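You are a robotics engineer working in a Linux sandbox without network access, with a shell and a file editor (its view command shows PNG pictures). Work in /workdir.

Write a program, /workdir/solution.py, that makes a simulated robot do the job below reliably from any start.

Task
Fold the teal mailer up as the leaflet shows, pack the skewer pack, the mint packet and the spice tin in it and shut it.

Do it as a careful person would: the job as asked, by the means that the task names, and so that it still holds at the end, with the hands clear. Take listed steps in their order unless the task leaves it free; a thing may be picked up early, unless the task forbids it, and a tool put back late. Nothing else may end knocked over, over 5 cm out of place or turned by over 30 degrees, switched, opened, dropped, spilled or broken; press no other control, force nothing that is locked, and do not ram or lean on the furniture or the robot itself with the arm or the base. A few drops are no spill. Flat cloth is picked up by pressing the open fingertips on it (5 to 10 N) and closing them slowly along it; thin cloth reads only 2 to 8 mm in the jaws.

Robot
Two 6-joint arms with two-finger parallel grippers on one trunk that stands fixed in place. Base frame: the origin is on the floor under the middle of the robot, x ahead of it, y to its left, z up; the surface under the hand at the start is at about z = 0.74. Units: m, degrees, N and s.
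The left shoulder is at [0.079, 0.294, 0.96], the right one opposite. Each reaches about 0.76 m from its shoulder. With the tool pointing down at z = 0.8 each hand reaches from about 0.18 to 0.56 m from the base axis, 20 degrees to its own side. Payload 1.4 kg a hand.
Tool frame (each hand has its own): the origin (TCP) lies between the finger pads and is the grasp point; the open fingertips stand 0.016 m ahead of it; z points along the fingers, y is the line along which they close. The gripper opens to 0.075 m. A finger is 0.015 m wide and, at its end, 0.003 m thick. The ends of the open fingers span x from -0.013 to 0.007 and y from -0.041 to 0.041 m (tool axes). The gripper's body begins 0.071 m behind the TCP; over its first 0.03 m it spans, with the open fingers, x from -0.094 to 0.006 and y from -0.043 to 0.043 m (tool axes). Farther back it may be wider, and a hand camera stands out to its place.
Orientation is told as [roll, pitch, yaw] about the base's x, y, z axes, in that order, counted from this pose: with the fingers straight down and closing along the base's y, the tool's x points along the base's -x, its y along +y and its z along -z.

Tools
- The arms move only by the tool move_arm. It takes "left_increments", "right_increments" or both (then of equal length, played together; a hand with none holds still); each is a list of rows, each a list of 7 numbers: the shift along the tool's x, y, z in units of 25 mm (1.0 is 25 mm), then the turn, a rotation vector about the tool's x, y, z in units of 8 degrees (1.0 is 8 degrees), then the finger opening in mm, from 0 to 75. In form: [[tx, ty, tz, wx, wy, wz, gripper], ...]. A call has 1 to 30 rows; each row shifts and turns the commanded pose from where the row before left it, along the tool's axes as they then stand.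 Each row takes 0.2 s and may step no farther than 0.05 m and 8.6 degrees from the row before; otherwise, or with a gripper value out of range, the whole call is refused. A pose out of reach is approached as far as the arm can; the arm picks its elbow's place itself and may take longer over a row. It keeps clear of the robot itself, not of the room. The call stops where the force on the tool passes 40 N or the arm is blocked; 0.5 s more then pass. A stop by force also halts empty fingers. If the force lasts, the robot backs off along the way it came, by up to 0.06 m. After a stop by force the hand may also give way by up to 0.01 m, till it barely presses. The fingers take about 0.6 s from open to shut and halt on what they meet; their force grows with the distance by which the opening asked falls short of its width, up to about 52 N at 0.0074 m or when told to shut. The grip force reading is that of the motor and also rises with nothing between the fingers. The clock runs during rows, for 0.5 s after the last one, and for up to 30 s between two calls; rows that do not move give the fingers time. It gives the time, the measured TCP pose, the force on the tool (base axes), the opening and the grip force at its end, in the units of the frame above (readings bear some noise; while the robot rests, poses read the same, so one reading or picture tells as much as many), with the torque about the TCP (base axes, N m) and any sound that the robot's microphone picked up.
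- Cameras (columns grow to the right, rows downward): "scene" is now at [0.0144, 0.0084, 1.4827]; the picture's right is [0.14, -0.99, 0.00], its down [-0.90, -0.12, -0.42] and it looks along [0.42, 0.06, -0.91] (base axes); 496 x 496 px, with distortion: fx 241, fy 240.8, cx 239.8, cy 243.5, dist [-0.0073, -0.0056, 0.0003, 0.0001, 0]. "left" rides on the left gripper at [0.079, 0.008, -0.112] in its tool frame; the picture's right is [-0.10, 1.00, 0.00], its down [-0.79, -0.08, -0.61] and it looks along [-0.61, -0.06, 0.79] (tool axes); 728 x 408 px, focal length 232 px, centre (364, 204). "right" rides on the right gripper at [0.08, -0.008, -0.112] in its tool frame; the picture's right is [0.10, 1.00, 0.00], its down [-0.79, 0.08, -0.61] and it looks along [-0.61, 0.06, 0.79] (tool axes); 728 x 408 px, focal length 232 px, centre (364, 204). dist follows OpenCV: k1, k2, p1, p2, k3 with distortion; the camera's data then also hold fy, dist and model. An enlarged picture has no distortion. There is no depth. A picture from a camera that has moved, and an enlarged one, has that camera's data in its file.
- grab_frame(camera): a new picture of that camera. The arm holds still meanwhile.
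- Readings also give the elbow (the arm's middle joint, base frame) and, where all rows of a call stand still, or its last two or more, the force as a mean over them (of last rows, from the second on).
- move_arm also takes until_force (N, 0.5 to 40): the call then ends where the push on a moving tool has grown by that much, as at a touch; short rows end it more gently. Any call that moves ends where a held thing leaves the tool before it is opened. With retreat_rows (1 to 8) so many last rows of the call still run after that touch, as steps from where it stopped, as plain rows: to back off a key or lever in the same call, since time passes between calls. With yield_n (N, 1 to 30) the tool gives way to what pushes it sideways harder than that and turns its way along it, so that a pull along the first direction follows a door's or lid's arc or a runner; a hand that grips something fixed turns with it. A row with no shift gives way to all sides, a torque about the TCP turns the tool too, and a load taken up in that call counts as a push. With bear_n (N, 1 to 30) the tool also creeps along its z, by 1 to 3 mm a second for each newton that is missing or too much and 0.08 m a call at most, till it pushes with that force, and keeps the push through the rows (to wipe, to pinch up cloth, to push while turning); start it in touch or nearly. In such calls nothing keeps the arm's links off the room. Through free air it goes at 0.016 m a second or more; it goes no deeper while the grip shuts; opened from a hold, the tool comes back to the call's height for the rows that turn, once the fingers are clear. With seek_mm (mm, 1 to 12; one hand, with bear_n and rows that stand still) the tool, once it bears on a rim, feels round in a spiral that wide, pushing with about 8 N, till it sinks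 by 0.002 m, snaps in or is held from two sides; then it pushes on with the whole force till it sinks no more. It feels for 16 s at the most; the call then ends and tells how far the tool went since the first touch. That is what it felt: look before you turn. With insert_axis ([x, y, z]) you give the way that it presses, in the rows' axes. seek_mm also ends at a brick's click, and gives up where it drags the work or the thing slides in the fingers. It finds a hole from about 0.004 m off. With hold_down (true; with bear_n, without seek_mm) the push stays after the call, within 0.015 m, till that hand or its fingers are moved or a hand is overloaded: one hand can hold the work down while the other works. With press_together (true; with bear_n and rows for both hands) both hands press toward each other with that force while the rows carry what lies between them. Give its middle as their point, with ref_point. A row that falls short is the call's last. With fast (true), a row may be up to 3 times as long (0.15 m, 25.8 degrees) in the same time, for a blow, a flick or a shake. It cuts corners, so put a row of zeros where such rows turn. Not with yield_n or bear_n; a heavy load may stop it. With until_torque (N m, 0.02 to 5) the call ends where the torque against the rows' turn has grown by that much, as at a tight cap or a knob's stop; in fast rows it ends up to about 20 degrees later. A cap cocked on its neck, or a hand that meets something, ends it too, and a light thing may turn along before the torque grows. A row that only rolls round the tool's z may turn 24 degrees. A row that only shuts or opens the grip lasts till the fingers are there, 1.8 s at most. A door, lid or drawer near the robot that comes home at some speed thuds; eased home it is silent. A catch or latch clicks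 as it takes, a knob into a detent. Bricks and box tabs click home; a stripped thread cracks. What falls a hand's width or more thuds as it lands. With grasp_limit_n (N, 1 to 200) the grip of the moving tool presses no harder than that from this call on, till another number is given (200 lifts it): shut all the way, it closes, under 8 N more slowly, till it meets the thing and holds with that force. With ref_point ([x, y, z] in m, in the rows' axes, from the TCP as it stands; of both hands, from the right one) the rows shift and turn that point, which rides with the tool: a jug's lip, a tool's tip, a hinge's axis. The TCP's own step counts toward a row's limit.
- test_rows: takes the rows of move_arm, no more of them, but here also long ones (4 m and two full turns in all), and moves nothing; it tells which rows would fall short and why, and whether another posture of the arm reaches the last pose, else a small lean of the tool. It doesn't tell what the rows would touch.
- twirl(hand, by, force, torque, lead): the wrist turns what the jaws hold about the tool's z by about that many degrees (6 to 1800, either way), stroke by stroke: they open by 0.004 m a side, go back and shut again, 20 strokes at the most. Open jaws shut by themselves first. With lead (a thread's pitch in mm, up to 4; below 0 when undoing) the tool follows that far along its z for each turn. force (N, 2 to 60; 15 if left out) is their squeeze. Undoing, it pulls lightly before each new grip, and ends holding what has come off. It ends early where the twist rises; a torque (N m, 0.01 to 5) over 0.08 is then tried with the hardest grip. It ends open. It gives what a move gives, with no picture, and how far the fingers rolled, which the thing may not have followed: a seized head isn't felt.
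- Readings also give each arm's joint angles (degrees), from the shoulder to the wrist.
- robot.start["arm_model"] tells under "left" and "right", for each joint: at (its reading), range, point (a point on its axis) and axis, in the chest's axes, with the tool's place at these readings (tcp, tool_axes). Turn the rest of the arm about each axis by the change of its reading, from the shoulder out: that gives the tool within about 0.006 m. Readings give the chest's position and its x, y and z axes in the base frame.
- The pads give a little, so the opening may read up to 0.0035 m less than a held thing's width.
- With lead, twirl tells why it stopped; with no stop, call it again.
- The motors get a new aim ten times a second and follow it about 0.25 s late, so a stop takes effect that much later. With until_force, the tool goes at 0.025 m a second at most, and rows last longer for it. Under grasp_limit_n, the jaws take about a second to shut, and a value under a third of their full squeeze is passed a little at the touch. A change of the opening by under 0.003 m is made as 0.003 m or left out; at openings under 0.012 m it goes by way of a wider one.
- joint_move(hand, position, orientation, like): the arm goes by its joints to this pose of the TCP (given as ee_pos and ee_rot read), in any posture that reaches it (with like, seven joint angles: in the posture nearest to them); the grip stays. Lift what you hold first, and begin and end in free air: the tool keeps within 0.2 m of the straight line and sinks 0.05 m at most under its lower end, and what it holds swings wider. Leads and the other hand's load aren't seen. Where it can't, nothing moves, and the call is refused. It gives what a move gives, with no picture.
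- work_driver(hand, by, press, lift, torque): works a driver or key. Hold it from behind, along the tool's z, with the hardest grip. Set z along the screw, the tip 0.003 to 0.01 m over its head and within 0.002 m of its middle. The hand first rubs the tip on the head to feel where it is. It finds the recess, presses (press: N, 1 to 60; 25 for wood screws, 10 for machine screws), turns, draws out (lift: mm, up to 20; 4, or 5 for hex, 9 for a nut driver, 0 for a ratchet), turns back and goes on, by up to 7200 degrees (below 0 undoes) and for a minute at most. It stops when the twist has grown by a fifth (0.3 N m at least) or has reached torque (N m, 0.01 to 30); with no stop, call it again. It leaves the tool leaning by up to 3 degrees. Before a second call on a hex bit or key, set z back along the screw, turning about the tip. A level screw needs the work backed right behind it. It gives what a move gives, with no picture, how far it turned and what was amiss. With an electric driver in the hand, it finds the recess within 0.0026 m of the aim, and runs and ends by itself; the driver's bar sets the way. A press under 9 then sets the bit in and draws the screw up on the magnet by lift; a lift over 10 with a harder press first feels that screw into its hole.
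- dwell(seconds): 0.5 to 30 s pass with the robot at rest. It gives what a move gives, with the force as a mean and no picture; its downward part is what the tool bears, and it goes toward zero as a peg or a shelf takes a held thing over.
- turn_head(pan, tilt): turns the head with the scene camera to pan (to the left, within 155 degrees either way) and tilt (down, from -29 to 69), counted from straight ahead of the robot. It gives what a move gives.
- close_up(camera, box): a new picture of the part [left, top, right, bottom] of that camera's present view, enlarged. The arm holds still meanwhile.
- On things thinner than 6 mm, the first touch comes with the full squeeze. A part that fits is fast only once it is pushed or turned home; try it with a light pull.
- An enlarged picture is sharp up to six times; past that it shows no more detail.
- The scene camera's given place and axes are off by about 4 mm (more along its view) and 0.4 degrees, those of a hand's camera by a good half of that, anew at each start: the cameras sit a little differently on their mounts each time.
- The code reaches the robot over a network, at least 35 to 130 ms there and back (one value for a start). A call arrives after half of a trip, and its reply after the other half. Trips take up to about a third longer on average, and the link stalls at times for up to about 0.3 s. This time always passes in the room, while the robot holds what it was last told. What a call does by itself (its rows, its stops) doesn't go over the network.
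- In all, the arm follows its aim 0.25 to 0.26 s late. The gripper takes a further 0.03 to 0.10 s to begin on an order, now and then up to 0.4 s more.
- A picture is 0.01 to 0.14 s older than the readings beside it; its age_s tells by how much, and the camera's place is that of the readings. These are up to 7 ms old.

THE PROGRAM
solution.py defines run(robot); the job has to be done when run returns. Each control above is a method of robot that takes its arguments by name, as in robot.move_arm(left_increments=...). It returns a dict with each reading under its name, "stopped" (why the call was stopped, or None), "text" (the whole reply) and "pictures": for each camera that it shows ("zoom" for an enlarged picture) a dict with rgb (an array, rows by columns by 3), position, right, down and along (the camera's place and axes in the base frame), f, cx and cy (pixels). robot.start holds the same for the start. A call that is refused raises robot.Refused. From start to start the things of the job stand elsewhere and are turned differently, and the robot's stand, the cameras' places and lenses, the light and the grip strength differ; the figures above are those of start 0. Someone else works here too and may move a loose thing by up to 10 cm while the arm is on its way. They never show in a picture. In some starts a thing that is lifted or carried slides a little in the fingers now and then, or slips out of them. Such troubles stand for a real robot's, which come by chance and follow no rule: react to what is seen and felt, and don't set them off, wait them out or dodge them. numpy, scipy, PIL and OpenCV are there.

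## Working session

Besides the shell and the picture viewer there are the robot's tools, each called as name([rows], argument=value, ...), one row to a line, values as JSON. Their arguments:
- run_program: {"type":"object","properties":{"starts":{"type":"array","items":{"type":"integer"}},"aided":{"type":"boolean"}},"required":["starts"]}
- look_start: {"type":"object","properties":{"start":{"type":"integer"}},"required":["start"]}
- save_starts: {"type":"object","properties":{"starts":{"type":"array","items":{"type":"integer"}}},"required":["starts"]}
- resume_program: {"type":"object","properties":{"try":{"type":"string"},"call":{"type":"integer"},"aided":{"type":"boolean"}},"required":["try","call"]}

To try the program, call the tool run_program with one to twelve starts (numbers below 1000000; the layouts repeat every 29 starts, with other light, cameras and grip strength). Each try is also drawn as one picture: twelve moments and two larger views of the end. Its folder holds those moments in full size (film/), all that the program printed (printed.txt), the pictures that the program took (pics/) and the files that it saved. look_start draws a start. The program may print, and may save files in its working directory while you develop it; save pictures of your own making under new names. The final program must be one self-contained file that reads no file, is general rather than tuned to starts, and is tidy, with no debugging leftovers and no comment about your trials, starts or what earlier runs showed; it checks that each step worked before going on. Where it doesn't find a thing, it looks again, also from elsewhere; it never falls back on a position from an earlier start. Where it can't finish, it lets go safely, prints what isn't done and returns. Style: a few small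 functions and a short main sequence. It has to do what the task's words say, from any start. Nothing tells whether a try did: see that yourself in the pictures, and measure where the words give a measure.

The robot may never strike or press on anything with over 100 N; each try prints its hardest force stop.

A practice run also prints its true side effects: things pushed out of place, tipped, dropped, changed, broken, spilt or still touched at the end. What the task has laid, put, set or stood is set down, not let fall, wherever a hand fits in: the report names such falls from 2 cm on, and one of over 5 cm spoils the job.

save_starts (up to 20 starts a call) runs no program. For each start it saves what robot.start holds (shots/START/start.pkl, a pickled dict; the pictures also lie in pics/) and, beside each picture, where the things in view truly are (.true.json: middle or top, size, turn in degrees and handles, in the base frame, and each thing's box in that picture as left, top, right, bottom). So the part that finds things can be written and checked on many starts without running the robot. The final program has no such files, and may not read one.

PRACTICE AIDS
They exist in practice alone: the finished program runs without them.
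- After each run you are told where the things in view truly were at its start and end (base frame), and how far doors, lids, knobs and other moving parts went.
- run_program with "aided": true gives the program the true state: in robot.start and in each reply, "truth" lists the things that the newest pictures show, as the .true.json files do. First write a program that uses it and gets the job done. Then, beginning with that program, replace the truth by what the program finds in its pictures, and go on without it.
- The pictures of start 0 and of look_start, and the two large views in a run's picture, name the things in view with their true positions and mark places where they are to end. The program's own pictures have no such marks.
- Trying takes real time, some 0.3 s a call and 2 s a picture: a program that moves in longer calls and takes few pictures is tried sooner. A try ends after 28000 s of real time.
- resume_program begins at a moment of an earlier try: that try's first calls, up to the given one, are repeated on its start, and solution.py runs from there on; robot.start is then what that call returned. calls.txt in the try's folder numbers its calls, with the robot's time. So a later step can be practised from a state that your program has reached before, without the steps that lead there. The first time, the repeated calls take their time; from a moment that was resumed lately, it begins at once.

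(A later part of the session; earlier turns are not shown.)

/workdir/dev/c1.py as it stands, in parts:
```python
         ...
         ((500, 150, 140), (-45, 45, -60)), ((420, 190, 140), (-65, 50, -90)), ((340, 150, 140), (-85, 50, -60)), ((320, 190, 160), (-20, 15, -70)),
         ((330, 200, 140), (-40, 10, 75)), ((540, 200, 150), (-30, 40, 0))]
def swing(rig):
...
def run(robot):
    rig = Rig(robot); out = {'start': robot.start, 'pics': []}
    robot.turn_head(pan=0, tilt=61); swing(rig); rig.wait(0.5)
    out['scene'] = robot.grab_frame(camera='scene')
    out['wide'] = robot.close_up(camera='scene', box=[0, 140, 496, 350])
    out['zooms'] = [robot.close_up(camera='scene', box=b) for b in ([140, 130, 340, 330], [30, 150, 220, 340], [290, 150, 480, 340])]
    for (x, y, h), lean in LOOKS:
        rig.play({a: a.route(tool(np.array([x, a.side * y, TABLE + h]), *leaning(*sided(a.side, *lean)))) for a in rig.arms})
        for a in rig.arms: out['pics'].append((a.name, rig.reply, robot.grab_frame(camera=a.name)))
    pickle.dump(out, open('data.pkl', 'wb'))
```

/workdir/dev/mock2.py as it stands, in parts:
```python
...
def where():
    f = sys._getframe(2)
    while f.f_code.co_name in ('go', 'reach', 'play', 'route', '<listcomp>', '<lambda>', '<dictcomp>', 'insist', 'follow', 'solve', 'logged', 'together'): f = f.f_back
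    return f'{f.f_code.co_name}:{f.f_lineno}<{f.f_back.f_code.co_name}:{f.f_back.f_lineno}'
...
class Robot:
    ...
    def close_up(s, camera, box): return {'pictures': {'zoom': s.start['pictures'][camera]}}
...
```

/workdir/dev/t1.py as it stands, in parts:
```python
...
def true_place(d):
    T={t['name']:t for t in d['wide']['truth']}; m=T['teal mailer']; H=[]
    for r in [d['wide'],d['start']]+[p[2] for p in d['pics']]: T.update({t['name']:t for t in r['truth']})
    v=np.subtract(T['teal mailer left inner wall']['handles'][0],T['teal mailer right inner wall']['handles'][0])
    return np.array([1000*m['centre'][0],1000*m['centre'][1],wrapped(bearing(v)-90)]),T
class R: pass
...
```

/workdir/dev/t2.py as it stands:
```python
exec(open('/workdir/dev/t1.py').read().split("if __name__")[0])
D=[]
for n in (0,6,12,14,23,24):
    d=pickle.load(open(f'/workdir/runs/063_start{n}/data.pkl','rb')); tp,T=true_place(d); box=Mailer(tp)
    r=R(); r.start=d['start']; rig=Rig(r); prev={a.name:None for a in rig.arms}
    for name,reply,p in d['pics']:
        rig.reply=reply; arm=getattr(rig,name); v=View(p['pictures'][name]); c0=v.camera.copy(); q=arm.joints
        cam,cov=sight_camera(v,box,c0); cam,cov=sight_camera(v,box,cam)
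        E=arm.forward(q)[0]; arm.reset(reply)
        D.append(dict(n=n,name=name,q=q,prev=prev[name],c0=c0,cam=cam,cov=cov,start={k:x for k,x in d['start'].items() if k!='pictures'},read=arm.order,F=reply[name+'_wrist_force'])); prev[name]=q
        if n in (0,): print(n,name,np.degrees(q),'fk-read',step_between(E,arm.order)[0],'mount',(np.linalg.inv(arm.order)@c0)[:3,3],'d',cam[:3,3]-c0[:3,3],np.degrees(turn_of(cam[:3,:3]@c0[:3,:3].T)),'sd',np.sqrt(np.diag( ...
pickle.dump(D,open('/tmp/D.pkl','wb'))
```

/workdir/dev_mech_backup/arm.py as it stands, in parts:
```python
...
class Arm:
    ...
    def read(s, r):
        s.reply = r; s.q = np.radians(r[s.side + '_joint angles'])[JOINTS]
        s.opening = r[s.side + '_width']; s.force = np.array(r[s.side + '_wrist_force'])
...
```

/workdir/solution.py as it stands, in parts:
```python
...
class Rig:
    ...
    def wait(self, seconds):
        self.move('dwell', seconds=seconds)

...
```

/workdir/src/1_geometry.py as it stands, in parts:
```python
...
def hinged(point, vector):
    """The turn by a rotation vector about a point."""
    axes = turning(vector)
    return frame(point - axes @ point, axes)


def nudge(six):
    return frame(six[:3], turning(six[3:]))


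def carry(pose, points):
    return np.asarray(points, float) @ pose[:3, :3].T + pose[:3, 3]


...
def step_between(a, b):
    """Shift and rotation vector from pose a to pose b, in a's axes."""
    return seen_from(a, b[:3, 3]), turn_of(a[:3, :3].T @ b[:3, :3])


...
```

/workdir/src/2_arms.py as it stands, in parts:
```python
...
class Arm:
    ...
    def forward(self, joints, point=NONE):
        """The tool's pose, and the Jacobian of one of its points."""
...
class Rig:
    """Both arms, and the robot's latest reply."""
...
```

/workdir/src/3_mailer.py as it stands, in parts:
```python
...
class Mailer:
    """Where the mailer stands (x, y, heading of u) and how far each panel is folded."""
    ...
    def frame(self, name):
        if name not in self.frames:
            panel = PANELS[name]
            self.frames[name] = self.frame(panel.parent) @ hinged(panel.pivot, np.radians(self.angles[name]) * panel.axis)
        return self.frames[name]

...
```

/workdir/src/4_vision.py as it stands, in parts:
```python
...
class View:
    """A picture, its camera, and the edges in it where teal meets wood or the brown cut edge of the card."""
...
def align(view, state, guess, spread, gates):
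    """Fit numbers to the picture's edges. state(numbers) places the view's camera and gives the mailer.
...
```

```bash
cd /workdir && cat > dev/t3.py <<'P'
exec(open('/workdir/dev/t1.py').read().split("if __name__")[0])
np.set_printoptions(precision=2)
D=pickle.load(open('/tmp/D.pkl','rb'))
def grav(arm,q):
    link=np.eye(4); A=[];P=[]
    for axis,pivot,angle in zip(arm.axes,arm.pivots,q-arm.zero): A.append(link[:3,:3]@axis); P.append(carry(link,pivot)); link=link@hinged(pivot,axis*angle)
    T=link@arm.tool
    coms=[(1,(P[1]+P[2])/2,1.2),(2,(P[2]+P[3])/2,1.0),(3,P[4],0.45),(4,P[5],0.4),(5,carry(T,[-35,0,-90]),0.7)]
    return np.array([sum(np.cross(c-P[j],[0,0,-9.81*m])@A[j] for k,c,m in coms if k>=j) for j in range(6)])/1000
def design(S,terms,mean):
    r=R(); r.start=S[0]['start']; arm=getattr(Rig(r),S[0]['name']); A=[];b=[];W=[]
    M=[np.linalg.inv(arm.forward(s['q'])[0])@s['c0'] for s in S]; Mm=frame(np.mean([m[:3,3] for m in M],0),Rotation.from_matrix([m[:3,:3] for m in M]).mean().as_matrix())
    for s,m in zip(S,M):
        m=Mm if mean else m; q=s['q']; T,J=arm.forward(q,m[:3,3]); C=T@m; Rt=np.kron(np.eye(2),C[:3,:3].T); J=Rt@J; g=grav(arm,q)
        d=np.sign(q-s['prev']) if s['prev'] is not None else 0*q
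        base=Rt@np.block([[np.eye(3),-np.cross(np.eye(3),C[:3,3]-arm.pivots[0])],[np.zeros((3,3)),np.eye(3)]])
        cols=dict(off=(J,[.06]*6),mount=(np.eye(6),[2.5]*3+[.005]*3),grav=((J*g)[:,1:5],[.003,.003,.02,.02]),play=(J*d,[.01]*6),gsign=((J*np.tanh(g/.1))[:,3:],[.01]*3),scale=(J*(q-np.mean([s['q'] for s in S],0)),[.02]*6),
                  base=(base,[3]*3+[.01]*3),basep=(base[:,:3],[4]*3),link=(Rt[:,:3]@np.array([(lambda v:v/np.linalg.norm(v))(arm.forward(np.r_[q[:k+1],np.zeros(5-k)])[0][:3,2]) for k in (1,2)]).T,[3,3]))
        A.append(np.hstack([cols[t][0]*cols[t][1] for t in terms])); sp=np.concatenate([cols[t][1] for t in terms]); b.append(np.concatenate(step_between(C,s['cam'])))
        W.append(np.linalg.inv(np.linalg.cholesky(s['cov']+np.diag([.7]*3+[.002]*3)**2)))
    return A,b,W,sp
def fit(terms,mean,show=False):
    E=[];L=[]
    for n in (0,6,12,14,23,24):
        for h in ('left','right'):
            S=[s for s in D if s['n']==n and s['name']==h]; A,b,W,sp=design(S,terms,mean)
            def solve(I):
                a=np.vstack([W[i]@A[i] for i in I]); return np.linalg.solve(a.T@a+np.eye(a.shape[1]),a.T@np.concatenate([W[i]@b[i] for i in I]))
            x=solve(range(10)); E+=[W[i]@(b[i]-A[i]@x) for i in range(10)]; L+=[b[i]-A[i]@solve([j for j in range(10) if j!=i]) for i in range(10)]
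            if show: print(n,h,np.where(sp<.5,57.3,1)*x*sp)
    L=np.array(L); print(terms,mean,'chi',np.sqrt(np.mean(np.square(E))).round(2),'loo',np.sqrt((L**2).mean(0))*[1,1,1,57,57,57])
if __name__=='__main__':
  for mean in (0,1): fit(['off','mount'],mean)
  for t in ('grav','play','gsign','scale','base','basep','link'): fit(['off','mount',t],0)
P
python3 dev/t3.py
```

```text
['off', 'mount'] 0 chi 2.26 loo [2.59 2.97 2.89 0.42 0.59 0.46]
['off', 'mount'] 1 chi 2.53 loo [3.3  3.04 3.09 0.43 0.61 0.66]
['off', 'mount', 'grav'] 0 chi 2.1 loo [2.78 2.87 2.95 0.4  0.6  0.55]
['off', 'mount', 'play'] 0 chi 1.59 loo [2.39 2.75 2.82 0.38 0.45 0.48]
['off', 'mount', 'gsign'] 0 chi 2.22 loo [2.62 2.94 2.88 0.43 0.61 0.51]
['off', 'mount', 'scale'] 0 chi 1.88 loo [2.4  2.87 3.08 0.5  0.52 0.57]
['off', 'mount', 'base'] 0 chi 1.9 loo [2.57 2.86 2.71 0.41 0.57 0.43]
['off', 'mount', 'basep'] 0 chi 1.98 loo [2.49 2.9  2.55 0.41 0.6  0.44]
['off', 'mount', 'link'] 0 chi 2.13 loo [2.63 2.89 2.92 0.4  0.61 0.44]
```

```bash
cd /workdir && cat > dev/t4.py <<'P'
exec(open('/workdir/dev/t3.py').read().split("if __name__=='__main__':\n  for mean")[0])
for t in (['play','grav'],['play','scale'],['play','base'],['play','basep'],['play','link'],['play','grav','base'],['play','grav','base','scale']): fit(['off','mount']+t,0)
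fit(['off','play','grav','mount','base'],0,True)
P
python3 dev/t4.py
```

```text
['off', 'mount', 'play', 'grav'] 0 chi 1.51 loo [2.49 2.72 2.96 0.39 0.48 0.54]
['off', 'mount', 'play', 'scale'] 0 chi 1.41 loo [2.33 2.84 2.78 0.39 0.44 0.58]
['off', 'mount', 'play', 'base'] 0 chi 1.32 loo [2.23 2.56 2.46 0.33 0.47 0.48]
['off', 'mount', 'play', 'basep'] 0 chi 1.34 loo [2.21 2.6  2.41 0.34 0.46 0.47]
['off', 'mount', 'play', 'link'] 0 chi 1.48 loo [2.34 2.62 2.89 0.35 0.46 0.47]
['off', 'mount', 'play', 'grav', 'base'] 0 chi 1.27 loo [2.27 2.47 2.66 0.36 0.47 0.52]
['off', 'mount', 'play', 'grav', 'base', 'scale'] 0 chi 1.13 loo [2.2  2.54 2.6  0.4  0.43 0.56]
0 left [ -0.05  -2.06   0.92  -4.3    0.4   -1.37  -0.09  -0.05  -0.12  -0.09  -0.1   -0.3    0.02   0.11   0.14   0.51   2.17   0.6   -2.9    0.11  -0.14  -0.19 -11.98  -3.12  -4.16  -0.15   0.02   0.  ]
0 right [ 0.23 -0.73  0.34 -1.    1.28  2.19 -0.15 -0.05 -0.06 -0.12 -0.04 -0.2   0.01  0.07  0.1   0.11 -0.36  0.5  -2.15 -0.04  0.06  0.08 -2.89  2.1  -3.03 -0.09 -0.49  0.01]
6 left [-0.64  0.96 -0.58  1.79 -0.99  1.91 -0.19  0.01  0.03 -0.25 -0.08 -0.23 -0.05 -0.07  0.06 -0.01 -0.18  1.73 -2.18  0.16  0.1   0.06 -0.16  0.83 -4.75 -0.31 -0.49  0.02]
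6 right [ -0.3   -1.45   1.18  -2.9   -0.5   -0.79  -0.18   0.03  -0.03  -0.18  -0.07  -0.32   0.02  -0.05   0.07   0.22  -1.88   0.33   0.2   -0.17  -0.08  -0.01 -10.44   0.33  -1.79   0.06  -0.24  -0.01]
12 left [-0.01  1.9  -1.08  2.78  0.16 -2.22 -0.23  0.09  0.06 -0.47 -0.21 -0.62 -0.18 -0.13  0.39 -0.16  1.68 -0.53  1.11 -0.14 -0.29 -0.31  2.54  2.42 -4.23 -0.07  0.1   0.  ]
12 right [ 0.3  -0.87  1.7  -2.2   1.23  3.14 -0.09 -0.02  0.01 -0.17 -0.08 -0.22  0.01 -0.21  0.79  0.48  0.65 -2.04 -1.22  0.08  0.03  0.07 -5.99  0.53 -0.91 -0.42 -0.22  0.01]
14 left [ 0.07 -0.5  -1.84  1.9   0.26  1.93 -0.15  0.02  0.12  0.   -0.06 -0.01  0.08 -0.02  0.32 -0.1   1.24 -3.25 -4.57 -0.52  0.05 -0.04 -1.81  1.74 -4.15  0.28  0.1  -0.  ]
14 right [-1.12  0.37  1.75 -0.22 -2.45  2.2  -0.26  0.06 -0.06 -0.13 -0.03 -0.08 -0.06 -0.11  0.16  0.33  0.3   0.68 -2.    0.19 -0.03  0.    3.33 -6.3  -3.31  0.56 -0.65 -0.03]
23 left [ 0.9   1.78 -2.03  2.18  2.4  -0.71 -0.12  0.11  0.06 -0.72 -0.33 -0.96 -0.22 -0.07  0.1  -0.16  3.02 -0.71 -0.47 -0.26  0.08 -0.07 -0.32  1.7  -3.26  0.07  1.16 -0.03]
23 right [ 0.11  1.49  0.07  0.09 -0.01  1.25 -0.12  0.28  0.11 -0.41 -0.2  -0.61 -0.19 -0.22  0.83  0.37 -1.89 -0.5  -5.46  0.04 -0.02  0.12 -3.47 -5.67 -0.78  0.08  0.21  0.  ]
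24 left [ 0.51 -0.01  0.83 -0.83  2.32  1.97 -0.11  0.11  0.03 -0.26 -0.04 -0.25 -0.04 -0.09  0.    0.2  -1.18 -2.53 -1.98 -0.22  0.04  0.04 -3.75  1.21 -6.28 -0.87 -0.51 -0.01]
24 right [-0.04  0.22 -0.57  2.22 -0.21 -0.32 -0.17 -0.01 -0.02 -0.11 -0.06 -0.18 -0.03 -0.01  0.26  0.13  0.89 -3.79 -1.25 -0.15  0.13  0.07  4.3  -0.34 -3.46 -0.21 -0.13 -0.  ]
['off', 'play', 'grav', 'mount', 'base'] 0 chi 1.27 loo [2.27 2.47 2.66 0.36 0.47 0.52]
```

```bash
cd /workdir && python3 - <<'P'
s=open('dev/t3.py').read()
s=s.replace("        cols=dict(","""        T0,J0=arm.forward(q); Jp=J0[:3]; N=np.eye(6)-np.linalg.pinv(Jp)@Jp
        Jr=J0.copy(); Jr[:3]=np.cross(J0[3:].T,C[:3,3]-T0[:3,3]).T; Jr=Rt@Jr
        Wd=np.diag([1,1,1,3,3,3.]); N2=np.eye(6)-Wd@np.linalg.pinv(Jp@Wd)@Jp
        rb=Rt@np.vstack([np.cross(np.eye(3),C[:3,3]-T0[:3,3]).T,np.eye(3)])
        tau=J0.T@np.r_[s['F'],1000*np.array(s['M'])]/1000
        cols=dict(rot=(Jr,[.06]*6),null=(J@N,[.06]*6),null2=(J@N2,[.06]*6),rb=(rb,[.05]*3),small=(J,[.01]*6),tau=(J*tau,[.003]*3+[.03]*3),tsign=(J*np.tanh(tau/np.array([.3,.3,.3,.03,.03,.03])),[.006]*6),
                  gplay=((J*np.tanh((tau+g)/np.array([.3,.3,.3,.03,.03,.03]))),[.006]*6),""")
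open('dev/t3.py','w').write(s)
s=open('dev/t2.py').read()
s=s.replace("F=reply[name+'_wrist_force']","F=reply[name+'_wrist_force'],M=reply[name+'_wrist_torque']").replace("if n in (0,)","if n in ()")
open('dev/t2.py','w').write(s)
P
python3 dev/t2.py; cat > dev/t4.py <<'P'
exec(open('/workdir/dev/t3.py').read().split("if __name__=='__main__':\n  for mean")[0])
for t in (['off','rot'],['off','null'],['off','null2'],['off','rb'],['small','rot'],['small','null'],['small','rb']): fit(['mount','play']+t,0)
for t in ('tau','tsign','gplay'): fit(['mount','off','rot',t],0)
P
python3 dev/t4.py
```

```text
['mount', 'play', 'off', 'rot'] 0 chi 1.44 loo [2.33 2.91 2.71 0.37 0.48 0.48]
['mount', 'play', 'off', 'null'] 0 chi 1.41 loo [2.52 2.78 2.87 0.35 0.5  0.57]
['mount', 'play', 'off', 'null2'] 0 chi 1.43 loo [2.46 2.82 2.84 0.38 0.49 0.6 ]
['mount', 'play', 'off', 'rb'] 0 chi 1.45 loo [2.3  2.59 2.59 0.37 0.48 0.48]
['mount', 'play', 'small', 'rot'] 0 chi 1.48 loo [2.3  3.04 2.65 0.37 0.47 0.47]
['mount', 'play', 'small', 'null'] 0 chi 1.46 loo [2.47 2.88 2.67 0.35 0.49 0.56]
['mount', 'play', 'small', 'rb'] 0 chi 1.5 loo [2.22 2.71 2.54 0.38 0.49 0.48]
['mount', 'off', 'rot', 'tau'] 0 chi 1.91 loo [2.82 3.14 2.73 0.42 0.64 0.52]
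['mount', 'off', 'rot', 'tsign'] 0 chi 1.87 loo [2.76 2.99 2.83 0.42 0.6  0.51]
['mount', 'off', 'rot', 'gplay'] 0 chi 1.92 loo [2.58 2.97 2.87 0.41 0.59 0.52]
```

```bash
cd /workdir && cat > dev/t4.py <<'P'
exec(open('/workdir/dev/t3.py').read().split("if __name__=='__main__':\n  for mean")[0])
np.set_printoptions(precision=1)
for h in ('left','right'):
    E=[]; M=[]
    for n in (0,6,12,14,23,24):
        S=[s for s in D if s['n']==n and s['name']==h]; A,b,W,sp=design(S,['off','mount','play','basep'],0)
        a=np.vstack([w@x for w,x in zip(W,A)]); x=np.linalg.solve(a.T@a+np.eye(a.shape[1]),a.T@np.concatenate([w@y for w,y in zip(W,b)]))
        E.append([(y-u@x)*[1,1,1,573,573,573] for u,y in zip(A,b)])
        m=np.array([np.concatenate(step_between(s['read'],s['c0'])) for s in S]); M.append((m-m.mean(0))*[1,1,1,573,573,573])
    E=np.array(E); M=np.array(M)
    for i in range(10): print(h,i,'mean',E[:,i].mean(0),'sd',E[:,i].std(0),'| mount var',M[:,i].mean(0)[:3],M[:,i].std(0)[:3])
d=pickle.load(open('/workdir/runs/063_start0/data.pkl','rb')); p=d['pics'][2][2]; print(list(p),p['text'][:300]); print(d['pics'][2][1]['text'][:900])
# intrinsics check
for n in (0,6,23):
    d=pickle.load(open(f'/workdir/runs/063_start{n}/data.pkl','rb')); tp,T=true_place(d); box=Mailer(tp)
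    for h in ('left','right'):
        X=[];Ws=[]
        for s,(name,reply,p) in zip([s for s in D if s['n']==n],d['pics']):
            if name!=h: continue
            v=View(p['pictures'][name]); c=v.centre.copy()
            def state(x): v.camera=s['cam']@nudge(x[:6]); v.focal=232+x[6]; v.centre=c+x[7:]; return box
            x,cov=align(v,state,np.zeros(9),[20]*3+[.1]*3+[10]*3,(3,2,2,2,2)); X.append(x[6:]); Ws.append(np.linalg.inv(cov[6:,6:]))
        print(n,h,np.linalg.solve(sum(Ws),sum(w@x for w,x in zip(Ws,X))),np.sqrt(np.diag(np.linalg.inv(sum(Ws)))),np.array(X)[:,0])
P
python3 dev/t4.py
```

```text
left 0 mean [ 0.3 -0.5 -1.3  0.   1.4 -0.3] sd [1.1 2.5 2.  3.2 1.5 2.1] | mount var [0.2 0.3 0.1] [0.3 0.4 0.2]
left 1 mean [-0.3  0.9 -0.9  1.8  3.8  0.3] sd [2.1 2.6 1.1 4.4 4.1 1. ] | mount var [-1.3  1.9  0.8] [0.9 0.9 0.2]
left 2 mean [ 0.6 -0.9 -0.1 -0.3  1.   4.7] sd [1.4 1.5 1.  2.5 2.9 3.2] | mount var [ 0.1 -2.4 -0.5] [0.9 0.8 0.5]
left 3 mean [-0.8 -0.6  1.3 -1.1 -1.9 -0.6] sd [1.4 0.7 0.9 1.3 3.5 1.4] | mount var [-0.  -0.8  0.2] [0.5 1.  0.5]
left 4 mean [ 0.5 -2.2  0.6 -2.3  2.1  2. ] sd [3.2 2.8 2.1 4.1 4.8 3.1] | mount var [ 0.  -1.3 -0. ] [0.6 0.6 0.4]
left 5 mean [ 1.5 -1.   2.  -1.8 -1.3  1.3] sd [1.3 1.2 1.4 1.3 1.8 4.8] | mount var [ 1.5  0.2 -1. ] [0.9 0.4 0.4]
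left 6 mean [-1.4  0.7 -0.   0.8 -0.2 -3. ] sd [1.8 0.8 0.8 2.4 2.  3.2] | mount var [0.6 0.8 0.2] [0.2 0.4 0.5]
left 7 mean [ 0.4  0.4 -0.7  0.1  0.2 -0.9] sd [0.5 0.5 0.7 0.7 0.8 1.3] | mount var [0.7 0.7 0.2] [1.  0.6 0.2]
left 8 mean [-1.1 -0.3  0.  -1.9 -1.2 -2. ] sd [0.8 0.7 1.  2.2 1.9 2.9] | mount var [-1.2  1.7 -0.1] [1.  1.7 0.3]
left 9 mean [-0.7 -0.3  0.3 -0.  -2.5 -0.7] sd [1.2 2.1 2.  2.2 3.1 1.6] | mount var [-0.6 -1.1  0.2] [0.5 0.6 0.2]
right 0 mean [ 1.2 -1.2 -1.2 -1.2 -2.8  0.9] sd [1.  1.  1.  0.5 1.6 1.4] | mount var [-0.3 -0.8  0.1] [0.2 0.3 0.2]
right 1 mean [-0.   0.1 -0.3  1.4 -1.8 -1.1] sd [0.6 1.2 0.7 0.9 1.9 0.9] | mount var [-0.5 -3.5  1.2] [0.3 0.8 0.2]
right 2 mean [-0.4 -0.6  0.7  0.3 -0.8 -3.6] sd [0.4 0.6 0.6 0.6 1.1 3.4] | mount var [ 1.5  3.  -1.1] [0.5 1.1 0.6]
right 3 mean [-1.   0.6  0.6  1.1  2.9  0.5] sd [1.5 2.6 1.7 2.4 2.2 1. ] | mount var [-0.5  1.5  0.9] [0.3 0.7 0.2]
right 4 mean [-0.2 -0.1  2.1  1.9 -1.6  0.8] sd [2.8 5.9 4.  4.8 6.3 1.5] | mount var [-0.8  2.1  0.1] [0.4 0.9 0.1]
right 5 mean [-0.5 -0.2 -0.2 -1.2 -0.9 -0. ] sd [1.  2.7 1.8 2.3 3.  2.9] | mount var [ 1.2  0.2 -1.8] [0.5 0.3 0.6]
right 6 mean [ 0.3 -0.1 -0.  -0.5  1.2  1.7] sd [0.9 1.2 1.3 1.1 1.  1.7] | mount var [ 0.3 -1.8 -0.4] [0.2 0.4 0.3]
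right 7 mean [-0.3  0.3 -0.9 -0.4 -0.4 -0.2] sd [0.7 2.5 2.1 3.5 2.1 0.8] | mount var [0.  0.7 0.3] [0.4 0.4 0.2]
right 8 mean [-0.  -0.9  1.2 -2.3  0.2  2. ] sd [1.2 1.4 4.  2.3 2.5 2.2] | mount var [ 0.  -2.7  0.1] [0.3 1.4 0.2]
right 9 mean [ 0.6  1.4 -0.7  1.1  1.   0.1] sd [1.5 1.3 0.8 1.7 3.6 0.6] | mount var [-1.   1.3  0.7] [0.4 0.4 0.2]
['stopped', 'text', 'taken', 'truth', 'pictures'] taken
time_s: 12.6
left_ee_pos: [0.4178, 0.1573, 0.8965]
left_ee_rot: [13.0, -21.5, -90.7]
left_wrist_force: [-4.7, 0.5, 0.1]
left_wrist_torque: [0.07, 0.1, 0.15]
left_width: 0.075
left_gripper_force: 0.1
left_joint angles: [21.1, 13.3, 0.0, 110.0, 36.5, 75.1, -64.5]
left_elbow: [0.1352, 0.271, 1.2169]
right_ee_pos: [0.4166, -0.1571, 0.8956]
right_ee_rot: [-12.7, -21.5, 90.7]
right_wrist_force: [-6.2, -0.5, -0.2]
right_wrist_torque: [-0.1, 0.12, -0.13]
right_width: 0.075
right_gripper_force: 0.1
right_joint angles: [21.2, 13.3, 0.0, 110.2, 36.5, 75.0, -64.5]
right_elbow: [0.135, -0.2711, 1.2169]
left joints allow a turn about the tool's z of: [50.0, -190.0]
right joints allow a turn about the tool's z of: [190.0, -50.0]
chest position: [0.0002, 0.0002, 0.9601]
chest axes: [[1.0, 0.0, 0.0], [0.0, 1.0, 0.0], [0.0, 0.0, 1.0]]
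head pan, tilt: [0.1, 60.9]
0 left [-1.6 -0.2 -1.2] [0.4 0.3 0.6] [-1.3 -1.  -1.2 -2.5 -1.6  0.  -1.   0.1 -0.6 -1.5]
0 right [-1.4  0.5 -1.2] [0.6 0.4 0.7] [-1.2 -0.1 -0.2 -1.4 -0.6 -1.1 -1.2  0.7 -0.6  0.9]
6 left [-3.6 -0.2  0.1] [1.  0.5 1.1] [-1.3 -2.  -3.8  2.8  5.8 -3.9 -1.9 -3.9 -3.2 -1.5]
6 right [-1.1  1.3 -0.2] [0.7 0.5 0.9] [-0.1 -3.4 -0.7 -6.3 -3.1  0.9  0.  -0.4 -1.7  0.3]
23 left [-0.2 -0.1  0.9] [0.6 0.4 0.8] [-1.1  0.7  0.7 -1.  -3.3 -2.4  0.8 -0.5  0.5  1.9]
23 right [-1.8 -0.2  1. ] [1.5 1.2 1.9] [-0.  -2.2 -2.   2.7  0.5  1.2 -2.9 -1.8 -2.8 -2.5]
```

```bash
cd /workdir
python3 - <<'P'
s=open('dev/c1.py').read()
s=s.replace("((330, 200, 140), (-40, 10, 75)), ((540, 200, 150), (-30, 40, 0))]","((330, 200, 140), (-40, 10, 75)), ((540, 200, 150), (-30, 40, 0)),\n ((480, 130, 110), (-80, 44, -20)), ((430, 240, 110), (-90, 8, 90)), ((430, 140, 130), (0, 38, -10)), ((400, 200, 200), (-90, 55, -60)), ((350, 140, 110), (-50, 20, -50)), ((300, 170, 200), (-20, 5, 0))]")
s=s.replace("        for a in rig.arms: out['pics']","        rig.wait(1)\n        for a in rig.arms: out['pics']")
s=s.replace("    out['zooms'] = [robot.close_up(camera='scene', box=b) for b in ([140, 130, 340, 330], [30, 150, 220, 340], [290, 150, 480, 340])]","    out['zooms'] = [robot.close_up(camera='scene', box=b) for b in ([120, 110, 360, 350],)]")
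open('dev/c1.py','w').write(s)
P
cat src/1*.py src/2*.py src/3*.py dev/c1.py > solution.py; python3 dev/mock2.py 0 2>&1 | tail -12; cat shots/0/pics/000_left.json | tr -d '\n ' | cut -c1-400
```

```text
    try: run(r)
         ~~~^^^
  File "solution.py", line 460, in run
  File "solution.py", line 212, in route
  File "/workdir/dev/mock2.py", line 46, in solve
    try: q = _solve(a, T, q, *k, **kw)
             ~~~~~~^^^^^^^^^^^^^^^^^^^
  File "solution.py", line 195, in solve
  File "solution.py", line 27, in expect
    if k != 'l1': note('table', X[:, 2].min() - 740, 8, a.name + ' ' + k)
    ^^^^^^^^^^^^^^^^^^^^
Trouble: a pose is out of reach
{"position":[0.2526,0.2179,1.064],"right":[0.1073,0.9942,0.0068],"down":[0.7958,-0.09,0.5988],"along":[0.596,-0.0588,-0.8009],"f":231.8,"cx":364.0,"cy":204.0,"age_s":0.02}
```

run_program(starts=[0,12,23], aided=true)

```text
start 0: the program crashed; ended at 54 s after 50 calls; force stops 0; side effects: none; picture: runs/064_start0/film.png
truly, at the start (base frame, m): teal mailer middle [0.424, 0.016, 0.741], turned -90.0 degrees; skewer pack middle [0.3, -0.295, 0.748], turned -112.0 degrees; teal mailer inside top [0.428, 0.016, 0.743], turned -90.0 degrees; mint packet middle [0.284, 0.262, 0.748], turned -157.0 degrees; spice tin middle [0.228, 0.411, 0.748], turned -64.0 degrees; teal mailer left front ear middle [0.329, 0.144, 0.741], turned to -0.0 degrees (shut 90.0, open 0.0); teal mailer front wall middle [0.327, 0.017, 0.741], turned to 0.0 degrees (shut 90.0, open 0.0); teal mailer right front ear middle [0.327, -0.111, 0.741], turned to -0.0 degrees (shut 90.0, open 0.0); teal mailer left wall top middle [0.425, 0.194, 0.741], turned to 0.0 degrees (shut 90.0, open 0.0); teal mailer left inner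 wall middle [0.425, 0.232, 0.741], turned to 0.0 degrees (shut 90.0, open 0.0); teal mailer left outer wall middle [0.425, 0.155, 0.741], turned to 0.0 degrees (shut 90.0, open 0.0); teal mailer right outer wall middle [0.423, -0.123, 0.741], turned to 0.0 degrees (shut 90.0, open 0.0); teal mailer right wall top middle [0.423, -0.162, 0.741], turned to 0.0 degrees (shut 90.0, open 0.0); teal mailer left back ear middle [0.52, 0.143, 0.741], turned to 0.0 degrees (shut 90.0, open 0.0); teal mailer right inner wall middle [0.422, -0.2, 0.741], turned to 0.0 degrees (shut 90.0, open 0.0); teal mailer right back ear middle [0.519, -0.112, 0.741], turned to 0.0 degrees (shut 90.0, open 0.0)
truly, at the end (base frame, m): teal mailer middle [0.424, 0.016, 0.741], turned -90.0 degrees; skewer pack middle [0.3, -0.295, 0.748], turned -112.0 degrees; teal mailer inside top [0.428, 0.016, 0.743], turned -90.0 degrees; mint packet middle [0.284, 0.262, 0.748], turned -157.0 degrees; spice tin middle [0.228, 0.411, 0.748], turned -64.0 degrees; teal mailer right back ear middle [0.519, -0.112, 0.741], turned to 0.0 degrees (shut 90.0, open 0.0); teal mailer right wall top middle [0.423, -0.162, 0.741], turned to 0.0 degrees (shut 90.0, open 0.0); teal mailer right outer wall middle [0.423, -0.123, 0.741], turned to 0.0 degrees (shut 90.0, open 0.0); teal mailer left back ear middle [0.52, 0.143, 0.741], turned to 0.0 degrees (shut 90.0, open 0.0); teal mailer left outer wall middle [0.425, 0.155, 0.741], turned to 0.0 degrees (shut 90.0, open 0.0); teal mailer right inner wall middle [0.422, -0.2, 0.741], turned to 0.0 degrees (shut 90.0, open 0.0); teal mailer left wall top middle [0.425, 0.194, 0.741], turned to 0.0 degrees (shut 90.0, open 0.0); teal mailer left inner wall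 middle [0.425, 0.232, 0.741], turned to 0.0 degrees (shut 90.0, open 0.0); teal mailer back wall middle [0.521, 0.015, 0.741], turned to -0.0 degrees (shut 90.0, open 0.0); teal mailer right lid wing middle [0.616, -0.104, 0.741], turned to 0.0 degrees (shut 90.0, open 0.0); teal mailer left lid wing middle [0.617, 0.133, 0.741], turned to 0.0 degrees (shut 90.0, open 0.0)
truly, parts that move: teal mailer left front ear turns from 90 (shut) to 0 (open) degrees: -0 at the start, -0 to -0 on the way, -0 at the end; teal mailer front wall turns from 90 (shut) to 0 (open) degrees: 0 at the start, 0 to 0 on the way, 0 at the end; teal mailer right front ear turns from 90 (shut) to 0 (open) degrees: -0 at the start, -0 to -0 on the way, -0 at the end; teal mailer left wall top turns from 90 (shut) to 0 (open) degrees: 0 at the start, 0 to 0 on the way, 0 at the end; teal mailer left inner wall turns from 90 (shut) to 0 (open) degrees: 0 at the start, 0 to 0 on the way, 0 at the end; teal mailer left outer wall turns from 90 (shut) to 0 (open) degrees: 0 at the start, 0 to 0 on the way, 0 at the end; teal mailer right outer wall turns from 90 (shut) to 0 (open) degrees: 0 at the start, 0 to 0 on the way, 0 at the end; teal mailer right wall top turns from 90 (shut) to 0 (open) degrees: 0 at the start, 0 to 0 on the way, 0 at the end
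Traceback (most recent call last):
  File "solution.py", line 460, in run
    rig.play({a: a.route(tool(np.array([x, a.side * y, TABLE + h]), *leaning(*sided(a.side, *lean)))) for a in rig.arms})
                 ~~~~~~~^^^^^^^^^^^^^^^^^^^^^^^^^^^^^^^^^^^^^^^^^^^^^^^^^^^^^^^^^^^^^^^^^^^^^^^^^^^^^
  File "solution.py", line 212, in route
    joints = self.solve(between, joints)
  File "solution.py", line 195, in solve
    expect(np.linalg.norm(miss[:3]) < 1 and np.linalg.norm(miss[3:]) < np.radians(slack), 'a pose is out of reach')
    ~~~~~~^^^^^^^^^^^^^^^^^^^^^^^^^^^^^^^^^^^^^^^^^^^^^^^^^^^^^^^^^^^^^^^^^^^^^^^^^^^^^^^^^^^^^^^^^^^^^^^^^^^^^^^^^
  File "solution.py", line 27, in expect
    raise Trouble(complaint)
<run_path>.Trouble: a pose is out of reach

start 12: the program crashed; ended at 57 s after 50 calls; force stops 0; side effects: none; picture: runs/064_start12/film.png
truly, at the start (base frame, m): teal mailer middle [0.276, 0.117, 0.741], turned -91.0 degrees; skewer pack middle [0.376, -0.327, 0.748], turned -115.0 degrees; teal mailer inside top [0.28, 0.117, 0.743], turned -91.0 degrees; mint packet middle [0.438, 0.386, 0.748], turned 128.0 degrees; spice tin middle [0.227, 0.463, 0.748], turned 122.0 degrees; teal mailer right outer wall middle [0.274, -0.022, 0.741], turned to 0.0 degrees (shut 90.0, open 0.0); teal mailer right front ear middle [0.178, -0.009, 0.741], turned to -0.0 degrees (shut 90.0, open 0.0); teal mailer right wall top middle [0.273, -0.061, 0.741], turned to 0.0 degrees (shut 90.0, open 0.0); teal mailer front wall middle [0.179, 0.119, 0.741], turned to 0.0 degrees (shut 90.0, open 0.0); teal mailer right back ear middle [0.37, -0.012, 0.741], turned to 0.0 degrees (shut 90.0, open 0.0); teal mailer back wall middle [0.373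, 0.115, 0.741], turned to -0.0 degrees (shut 90.0, open 0.0); teal mailer right inner wall middle [0.273, -0.099, 0.741], turned to 0.0 degrees (shut 90.0, open 0.0); teal mailer left inner wall middle [0.28, 0.333, 0.741], turned to 0.0 degrees (shut 90.0, open 0.0); teal mailer left wall top middle [0.279, 0.295, 0.741], turned to 0.0 degrees (shut 90.0, open 0.0); teal mailer right lid wing middle [0.467, -0.005, 0.741], turned to 0.0 degrees (shut 90.0, open 0.0); teal mailer left outer wall middle [0.278, 0.256, 0.741], turned to 0.0 degrees (shut 90.0, open 0.0)
truly, at the end (base frame, m): teal mailer middle [0.276, 0.117, 0.741], turned -91.0 degrees; skewer pack middle [0.376, -0.327, 0.748], turned -115.0 degrees; teal mailer inside top [0.28, 0.117, 0.743], turned -91.0 degrees; mint packet middle [0.438, 0.386, 0.748], turned 128.0 degrees; spice tin middle [0.227, 0.463, 0.748], turned 122.0 degrees; teal mailer lid middle [0.469, 0.114, 0.741], turned to -0.0 degrees (shut 90.0, open 0.0); teal mailer left lid wing middle [0.471, 0.232, 0.741], turned to 0.0 degrees (shut 90.0, open 0.0); teal mailer tuck flap middle [0.56, 0.112, 0.741], turned to -0.0 degrees (shut 90.0, open 0.0); teal mailer back wall middle [0.373, 0.115, 0.741], turned to -0.0 degrees (shut 90.0, open 0.0); teal mailer right lid wing middle [0.467, -0.005, 0.741], turned to 0.0 degrees (shut 90.0, open 0.0); teal mailer left back ear middle [0.374, 0.243, 0.741], turned to 0.0 degrees (shut 90.0, open 0.0); teal mailer right back ear middle [0.37, -0.012, 0.741], turned to 0.0 degrees (shut 90.0, open 0.0); teal mailer right inner wall middle [0.273, -0.099, 0.741], turned to 0.0 degrees (shut 90.0, open 0.0); teal mailer right wall top middle [0.273, -0.061, 0.741], turned to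 0.0 degrees (shut 90.0, open 0.0); leaflet middle [0.688, -0.287, 0.873], turned -89.0 degrees; teal mailer left outer wall middle [0.278, 0.256, 0.741], turned to 0.0 degrees (shut 90.0, open 0.0)
truly, parts that move: teal mailer right outer wall turns from 90 (shut) to 0 (open) degrees: 0 at the start, 0 to 0 on the way, 0 at the end; teal mailer right front ear turns from 90 (shut) to 0 (open) degrees: -0 at the start, -0 to -0 on the way, -0 at the end; teal mailer right wall top turns from 90 (shut) to 0 (open) degrees: 0 at the start, 0 to 0 on the way, 0 at the end; teal mailer front wall turns from 90 (shut) to 0 (open) degrees: 0 at the start, 0 to 0 on the way, 0 at the end; teal mailer right back ear turns from 90 (shut) to 0 (open) degrees: 0 at the start, 0 to 0 on the way, 0 at the end; teal mailer back wall turns from 90 (shut) to 0 (open) degrees: -0 at the start, -0 to -0 on the way, -0 at the end; teal mailer right inner wall turns from 90 (shut) to 0 (open) degrees: 0 at the start, 0 to 0 on the way, 0 at the end; teal mailer left inner wall turns from 90 (shut) to 0 (open) degrees: 0 at the start, 0 to 0 on the way, 0 at the end
Traceback (most recent call last):
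  File "solution.py", line 460, in run
    rig.play({a: a.route(tool(np.array([x, a.side * y, TABLE + h]), *leaning(*sided(a.side, *lean)))) for a in rig.arms})
                 ~~~~~~~^^^^^^^^^^^^^^^^^^^^^^^^^^^^^^^^^^^^^^^^^^^^^^^^^^^^^^^^^^^^^^^^^^^^^^^^^^^^^
  File "solution.py", line 212, in route
    joints = self.solve(between, joints)
  File "solution.py", line 195, in solve
    expect(np.linalg.norm(miss[:3]) < 1 and np.linalg.norm(miss[3:]) < np.radians(slack), 'a pose is out of reach')
    ~~~~~~^^^^^^^^^^^^^^^^^^^^^^^^^^^^^^^^^^^^^^^^^^^^^^^^^^^^^^^^^^^^^^^^^^^^^^^^^^^^^^^^^^^^^^^^^^^^^^^^^^^^^^^^^
  File "solution.py", line 27, in expect
    raise Trouble(complaint)
<run_path>.Trouble: a pose is out of reach

start 23: the program crashed; ended at 54 s after 50 calls; force stops 0; side effects: none; picture: runs/064_start23/film.png
truly, at the start (base frame, m): teal mailer middle [0.488, 0.293, 0.741], turned 179.0 degrees; skewer pack middle [0.474, -0.168, 0.748], turned 47.0 degrees; teal mailer inside top [0.488, 0.289, 0.743], turned 179.0 degrees; mint packet middle [0.507, 0.525, 0.748], turned 98.0 degrees; spice tin middle [0.307, 0.529, 0.748], turned -102.0 degrees; teal mailer right front ear middle [0.362, 0.391, 0.741], turned to -0.0 degrees (shut 90.0, open 0.0); teal mailer right lid wing middle [0.366, 0.102, 0.741], turned to 0.0 degrees (shut 90.0, open 0.0); teal mailer right wall top middle [0.31, 0.296, 0.741], turned to 0.0 degrees (shut 90.0, open 0.0); teal mailer right inner wall middle [0.272, 0.297, 0.741], turned to 0.0 degrees (shut 90.0, open 0.0); teal mailer right outer wall middle [0.349, 0.295, 0.741], turned to -0.0 degrees (shut 90.0, open 0.0); teal mailer right back ear middle [0.358, 0.199, 0.741], turned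 to 0.0 degrees (shut 90.0, open 0.0); teal mailer tuck flap middle [0.483, 0.009, 0.741], turned to -0.0 degrees (shut 90.0, open 0.0); teal mailer front wall middle [0.49, 0.389, 0.741], turned to 0.0 degrees (shut 90.0, open 0.0); teal mailer lid middle [0.484, 0.1, 0.741], turned to -0.0 degrees (shut 90.0, open 0.0); teal mailer back wall middle [0.486, 0.196, 0.741], turned to -0.0 degrees (shut 90.0, open 0.0); teal mailer left front ear middle [0.617, 0.386, 0.741], turned to -0.0 degrees (shut 90.0, open 0.0)
truly, at the end (base frame, m): teal mailer middle [0.488, 0.293, 0.741], turned 179.0 degrees; skewer pack middle [0.474, -0.168, 0.748], turned 47.0 degrees; teal mailer inside top [0.488, 0.289, 0.743], turned 179.0 degrees; mint packet middle [0.507, 0.525, 0.748], turned 98.0 degrees; spice tin middle [0.307, 0.529, 0.748], turned -102.0 degrees; teal mailer lid middle [0.484, 0.1, 0.741], turned to -0.0 degrees (shut 90.0, open 0.0); teal mailer back wall middle [0.486, 0.196, 0.741], turned to -0.0 degrees (shut 90.0, open 0.0); teal mailer right lid wing middle [0.366, 0.102, 0.741], turned to 0.0 degrees (shut 90.0, open 0.0); teal mailer left lid wing middle [0.603, 0.098, 0.741], turned to 0.0 degrees (shut 90.0, open 0.0); teal mailer right back ear middle [0.358, 0.199, 0.741], turned to 0.0 degrees (shut 90.0, open 0.0); teal mailer tuck flap middle [0.483, 0.009, 0.741], turned to -0.0 degrees (shut 90.0, open 0.0); teal mailer left back ear middle [0.614, 0.195, 0.741], turned to 0.0 degrees (shut 90.0, open 0.0); teal mailer right outer wall middle [0.349, 0.295, 0.741], turned to -0.0 degrees (shut 90.0, open 0.0); leaflet middle [0.705, -0.224, 0.873], turned -102.0 degrees; teal mailer left outer wall middle [0.627, 0.29, 0.741], turned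 to 0.0 degrees (shut 90.0, open 0.0); teal mailer right wall top middle [0.31, 0.296, 0.741], turned to 0.0 degrees (shut 90.0, open 0.0)
truly, parts that move: teal mailer right front ear turns from 90 (shut) to 0 (open) degrees: -0 at the start, -0 to -0 on the way, -0 at the end; teal mailer right lid wing turns from 90 (shut) to 0 (open) degrees: 0 at the start, 0 to 0 on the way, 0 at the end; teal mailer right wall top turns from 90 (shut) to 0 (open) degrees: 0 at the start, 0 to 0 on the way, 0 at the end; teal mailer right inner wall turns from 90 (shut) to 0 (open) degrees: 0 at the start, 0 to 0 on the way, 0 at the end; teal mailer right outer wall turns from 90 (shut) to 0 (open) degrees: -0 at the start, -0 to -0 on the way, -0 at the end; teal mailer right back ear turns from 90 (shut) to 0 (open) degrees: 0 at the start, 0 to 0 on the way, 0 at the end; teal mailer tuck flap turns from 90 (shut) to 0 (open) degrees: -0 at the start, -0 to -0 on the way, -0 at the end; teal mailer front wall turns from 90 (shut) to 0 (open) degrees: 0 at the start, 0 to 0 on the way, 0 at the end
Traceback (most recent call last):
  File "solution.py", line 460, in run
    rig.play({a: a.route(tool(np.array([x, a.side * y, TABLE + h]), *leaning(*sided(a.side, *lean)))) for a in rig.arms})
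                 ~~~~~~~^^^^^^^^^^^^^^^^^^^^^^^^^^^^^^^^^^^^^^^^^^^^^^^^^^^^^^^^^^^^^^^^^^^^^^^^^^^^^
  File "solution.py", line 212, in route
    joints = self.solve(between, joints)
  File "solution.py", line 195, in solve
    expect(np.linalg.norm(miss[:3]) < 1 and np.linalg.norm(miss[3:]) < np.radians(slack), 'a pose is out of reach')
    ~~~~~~^^^^^^^^^^^^^^^^^^^^^^^^^^^^^^^^^^^^^^^^^^^^^^^^^^^^^^^^^^^^^^^^^^^^^^^^^^^^^^^^^^^^^^^^^^^^^^^^^^^^^^^^^
  File "solution.py", line 27, in expect
    raise Trouble(complaint)
<run_path>.Trouble: a pose is out of reach
```

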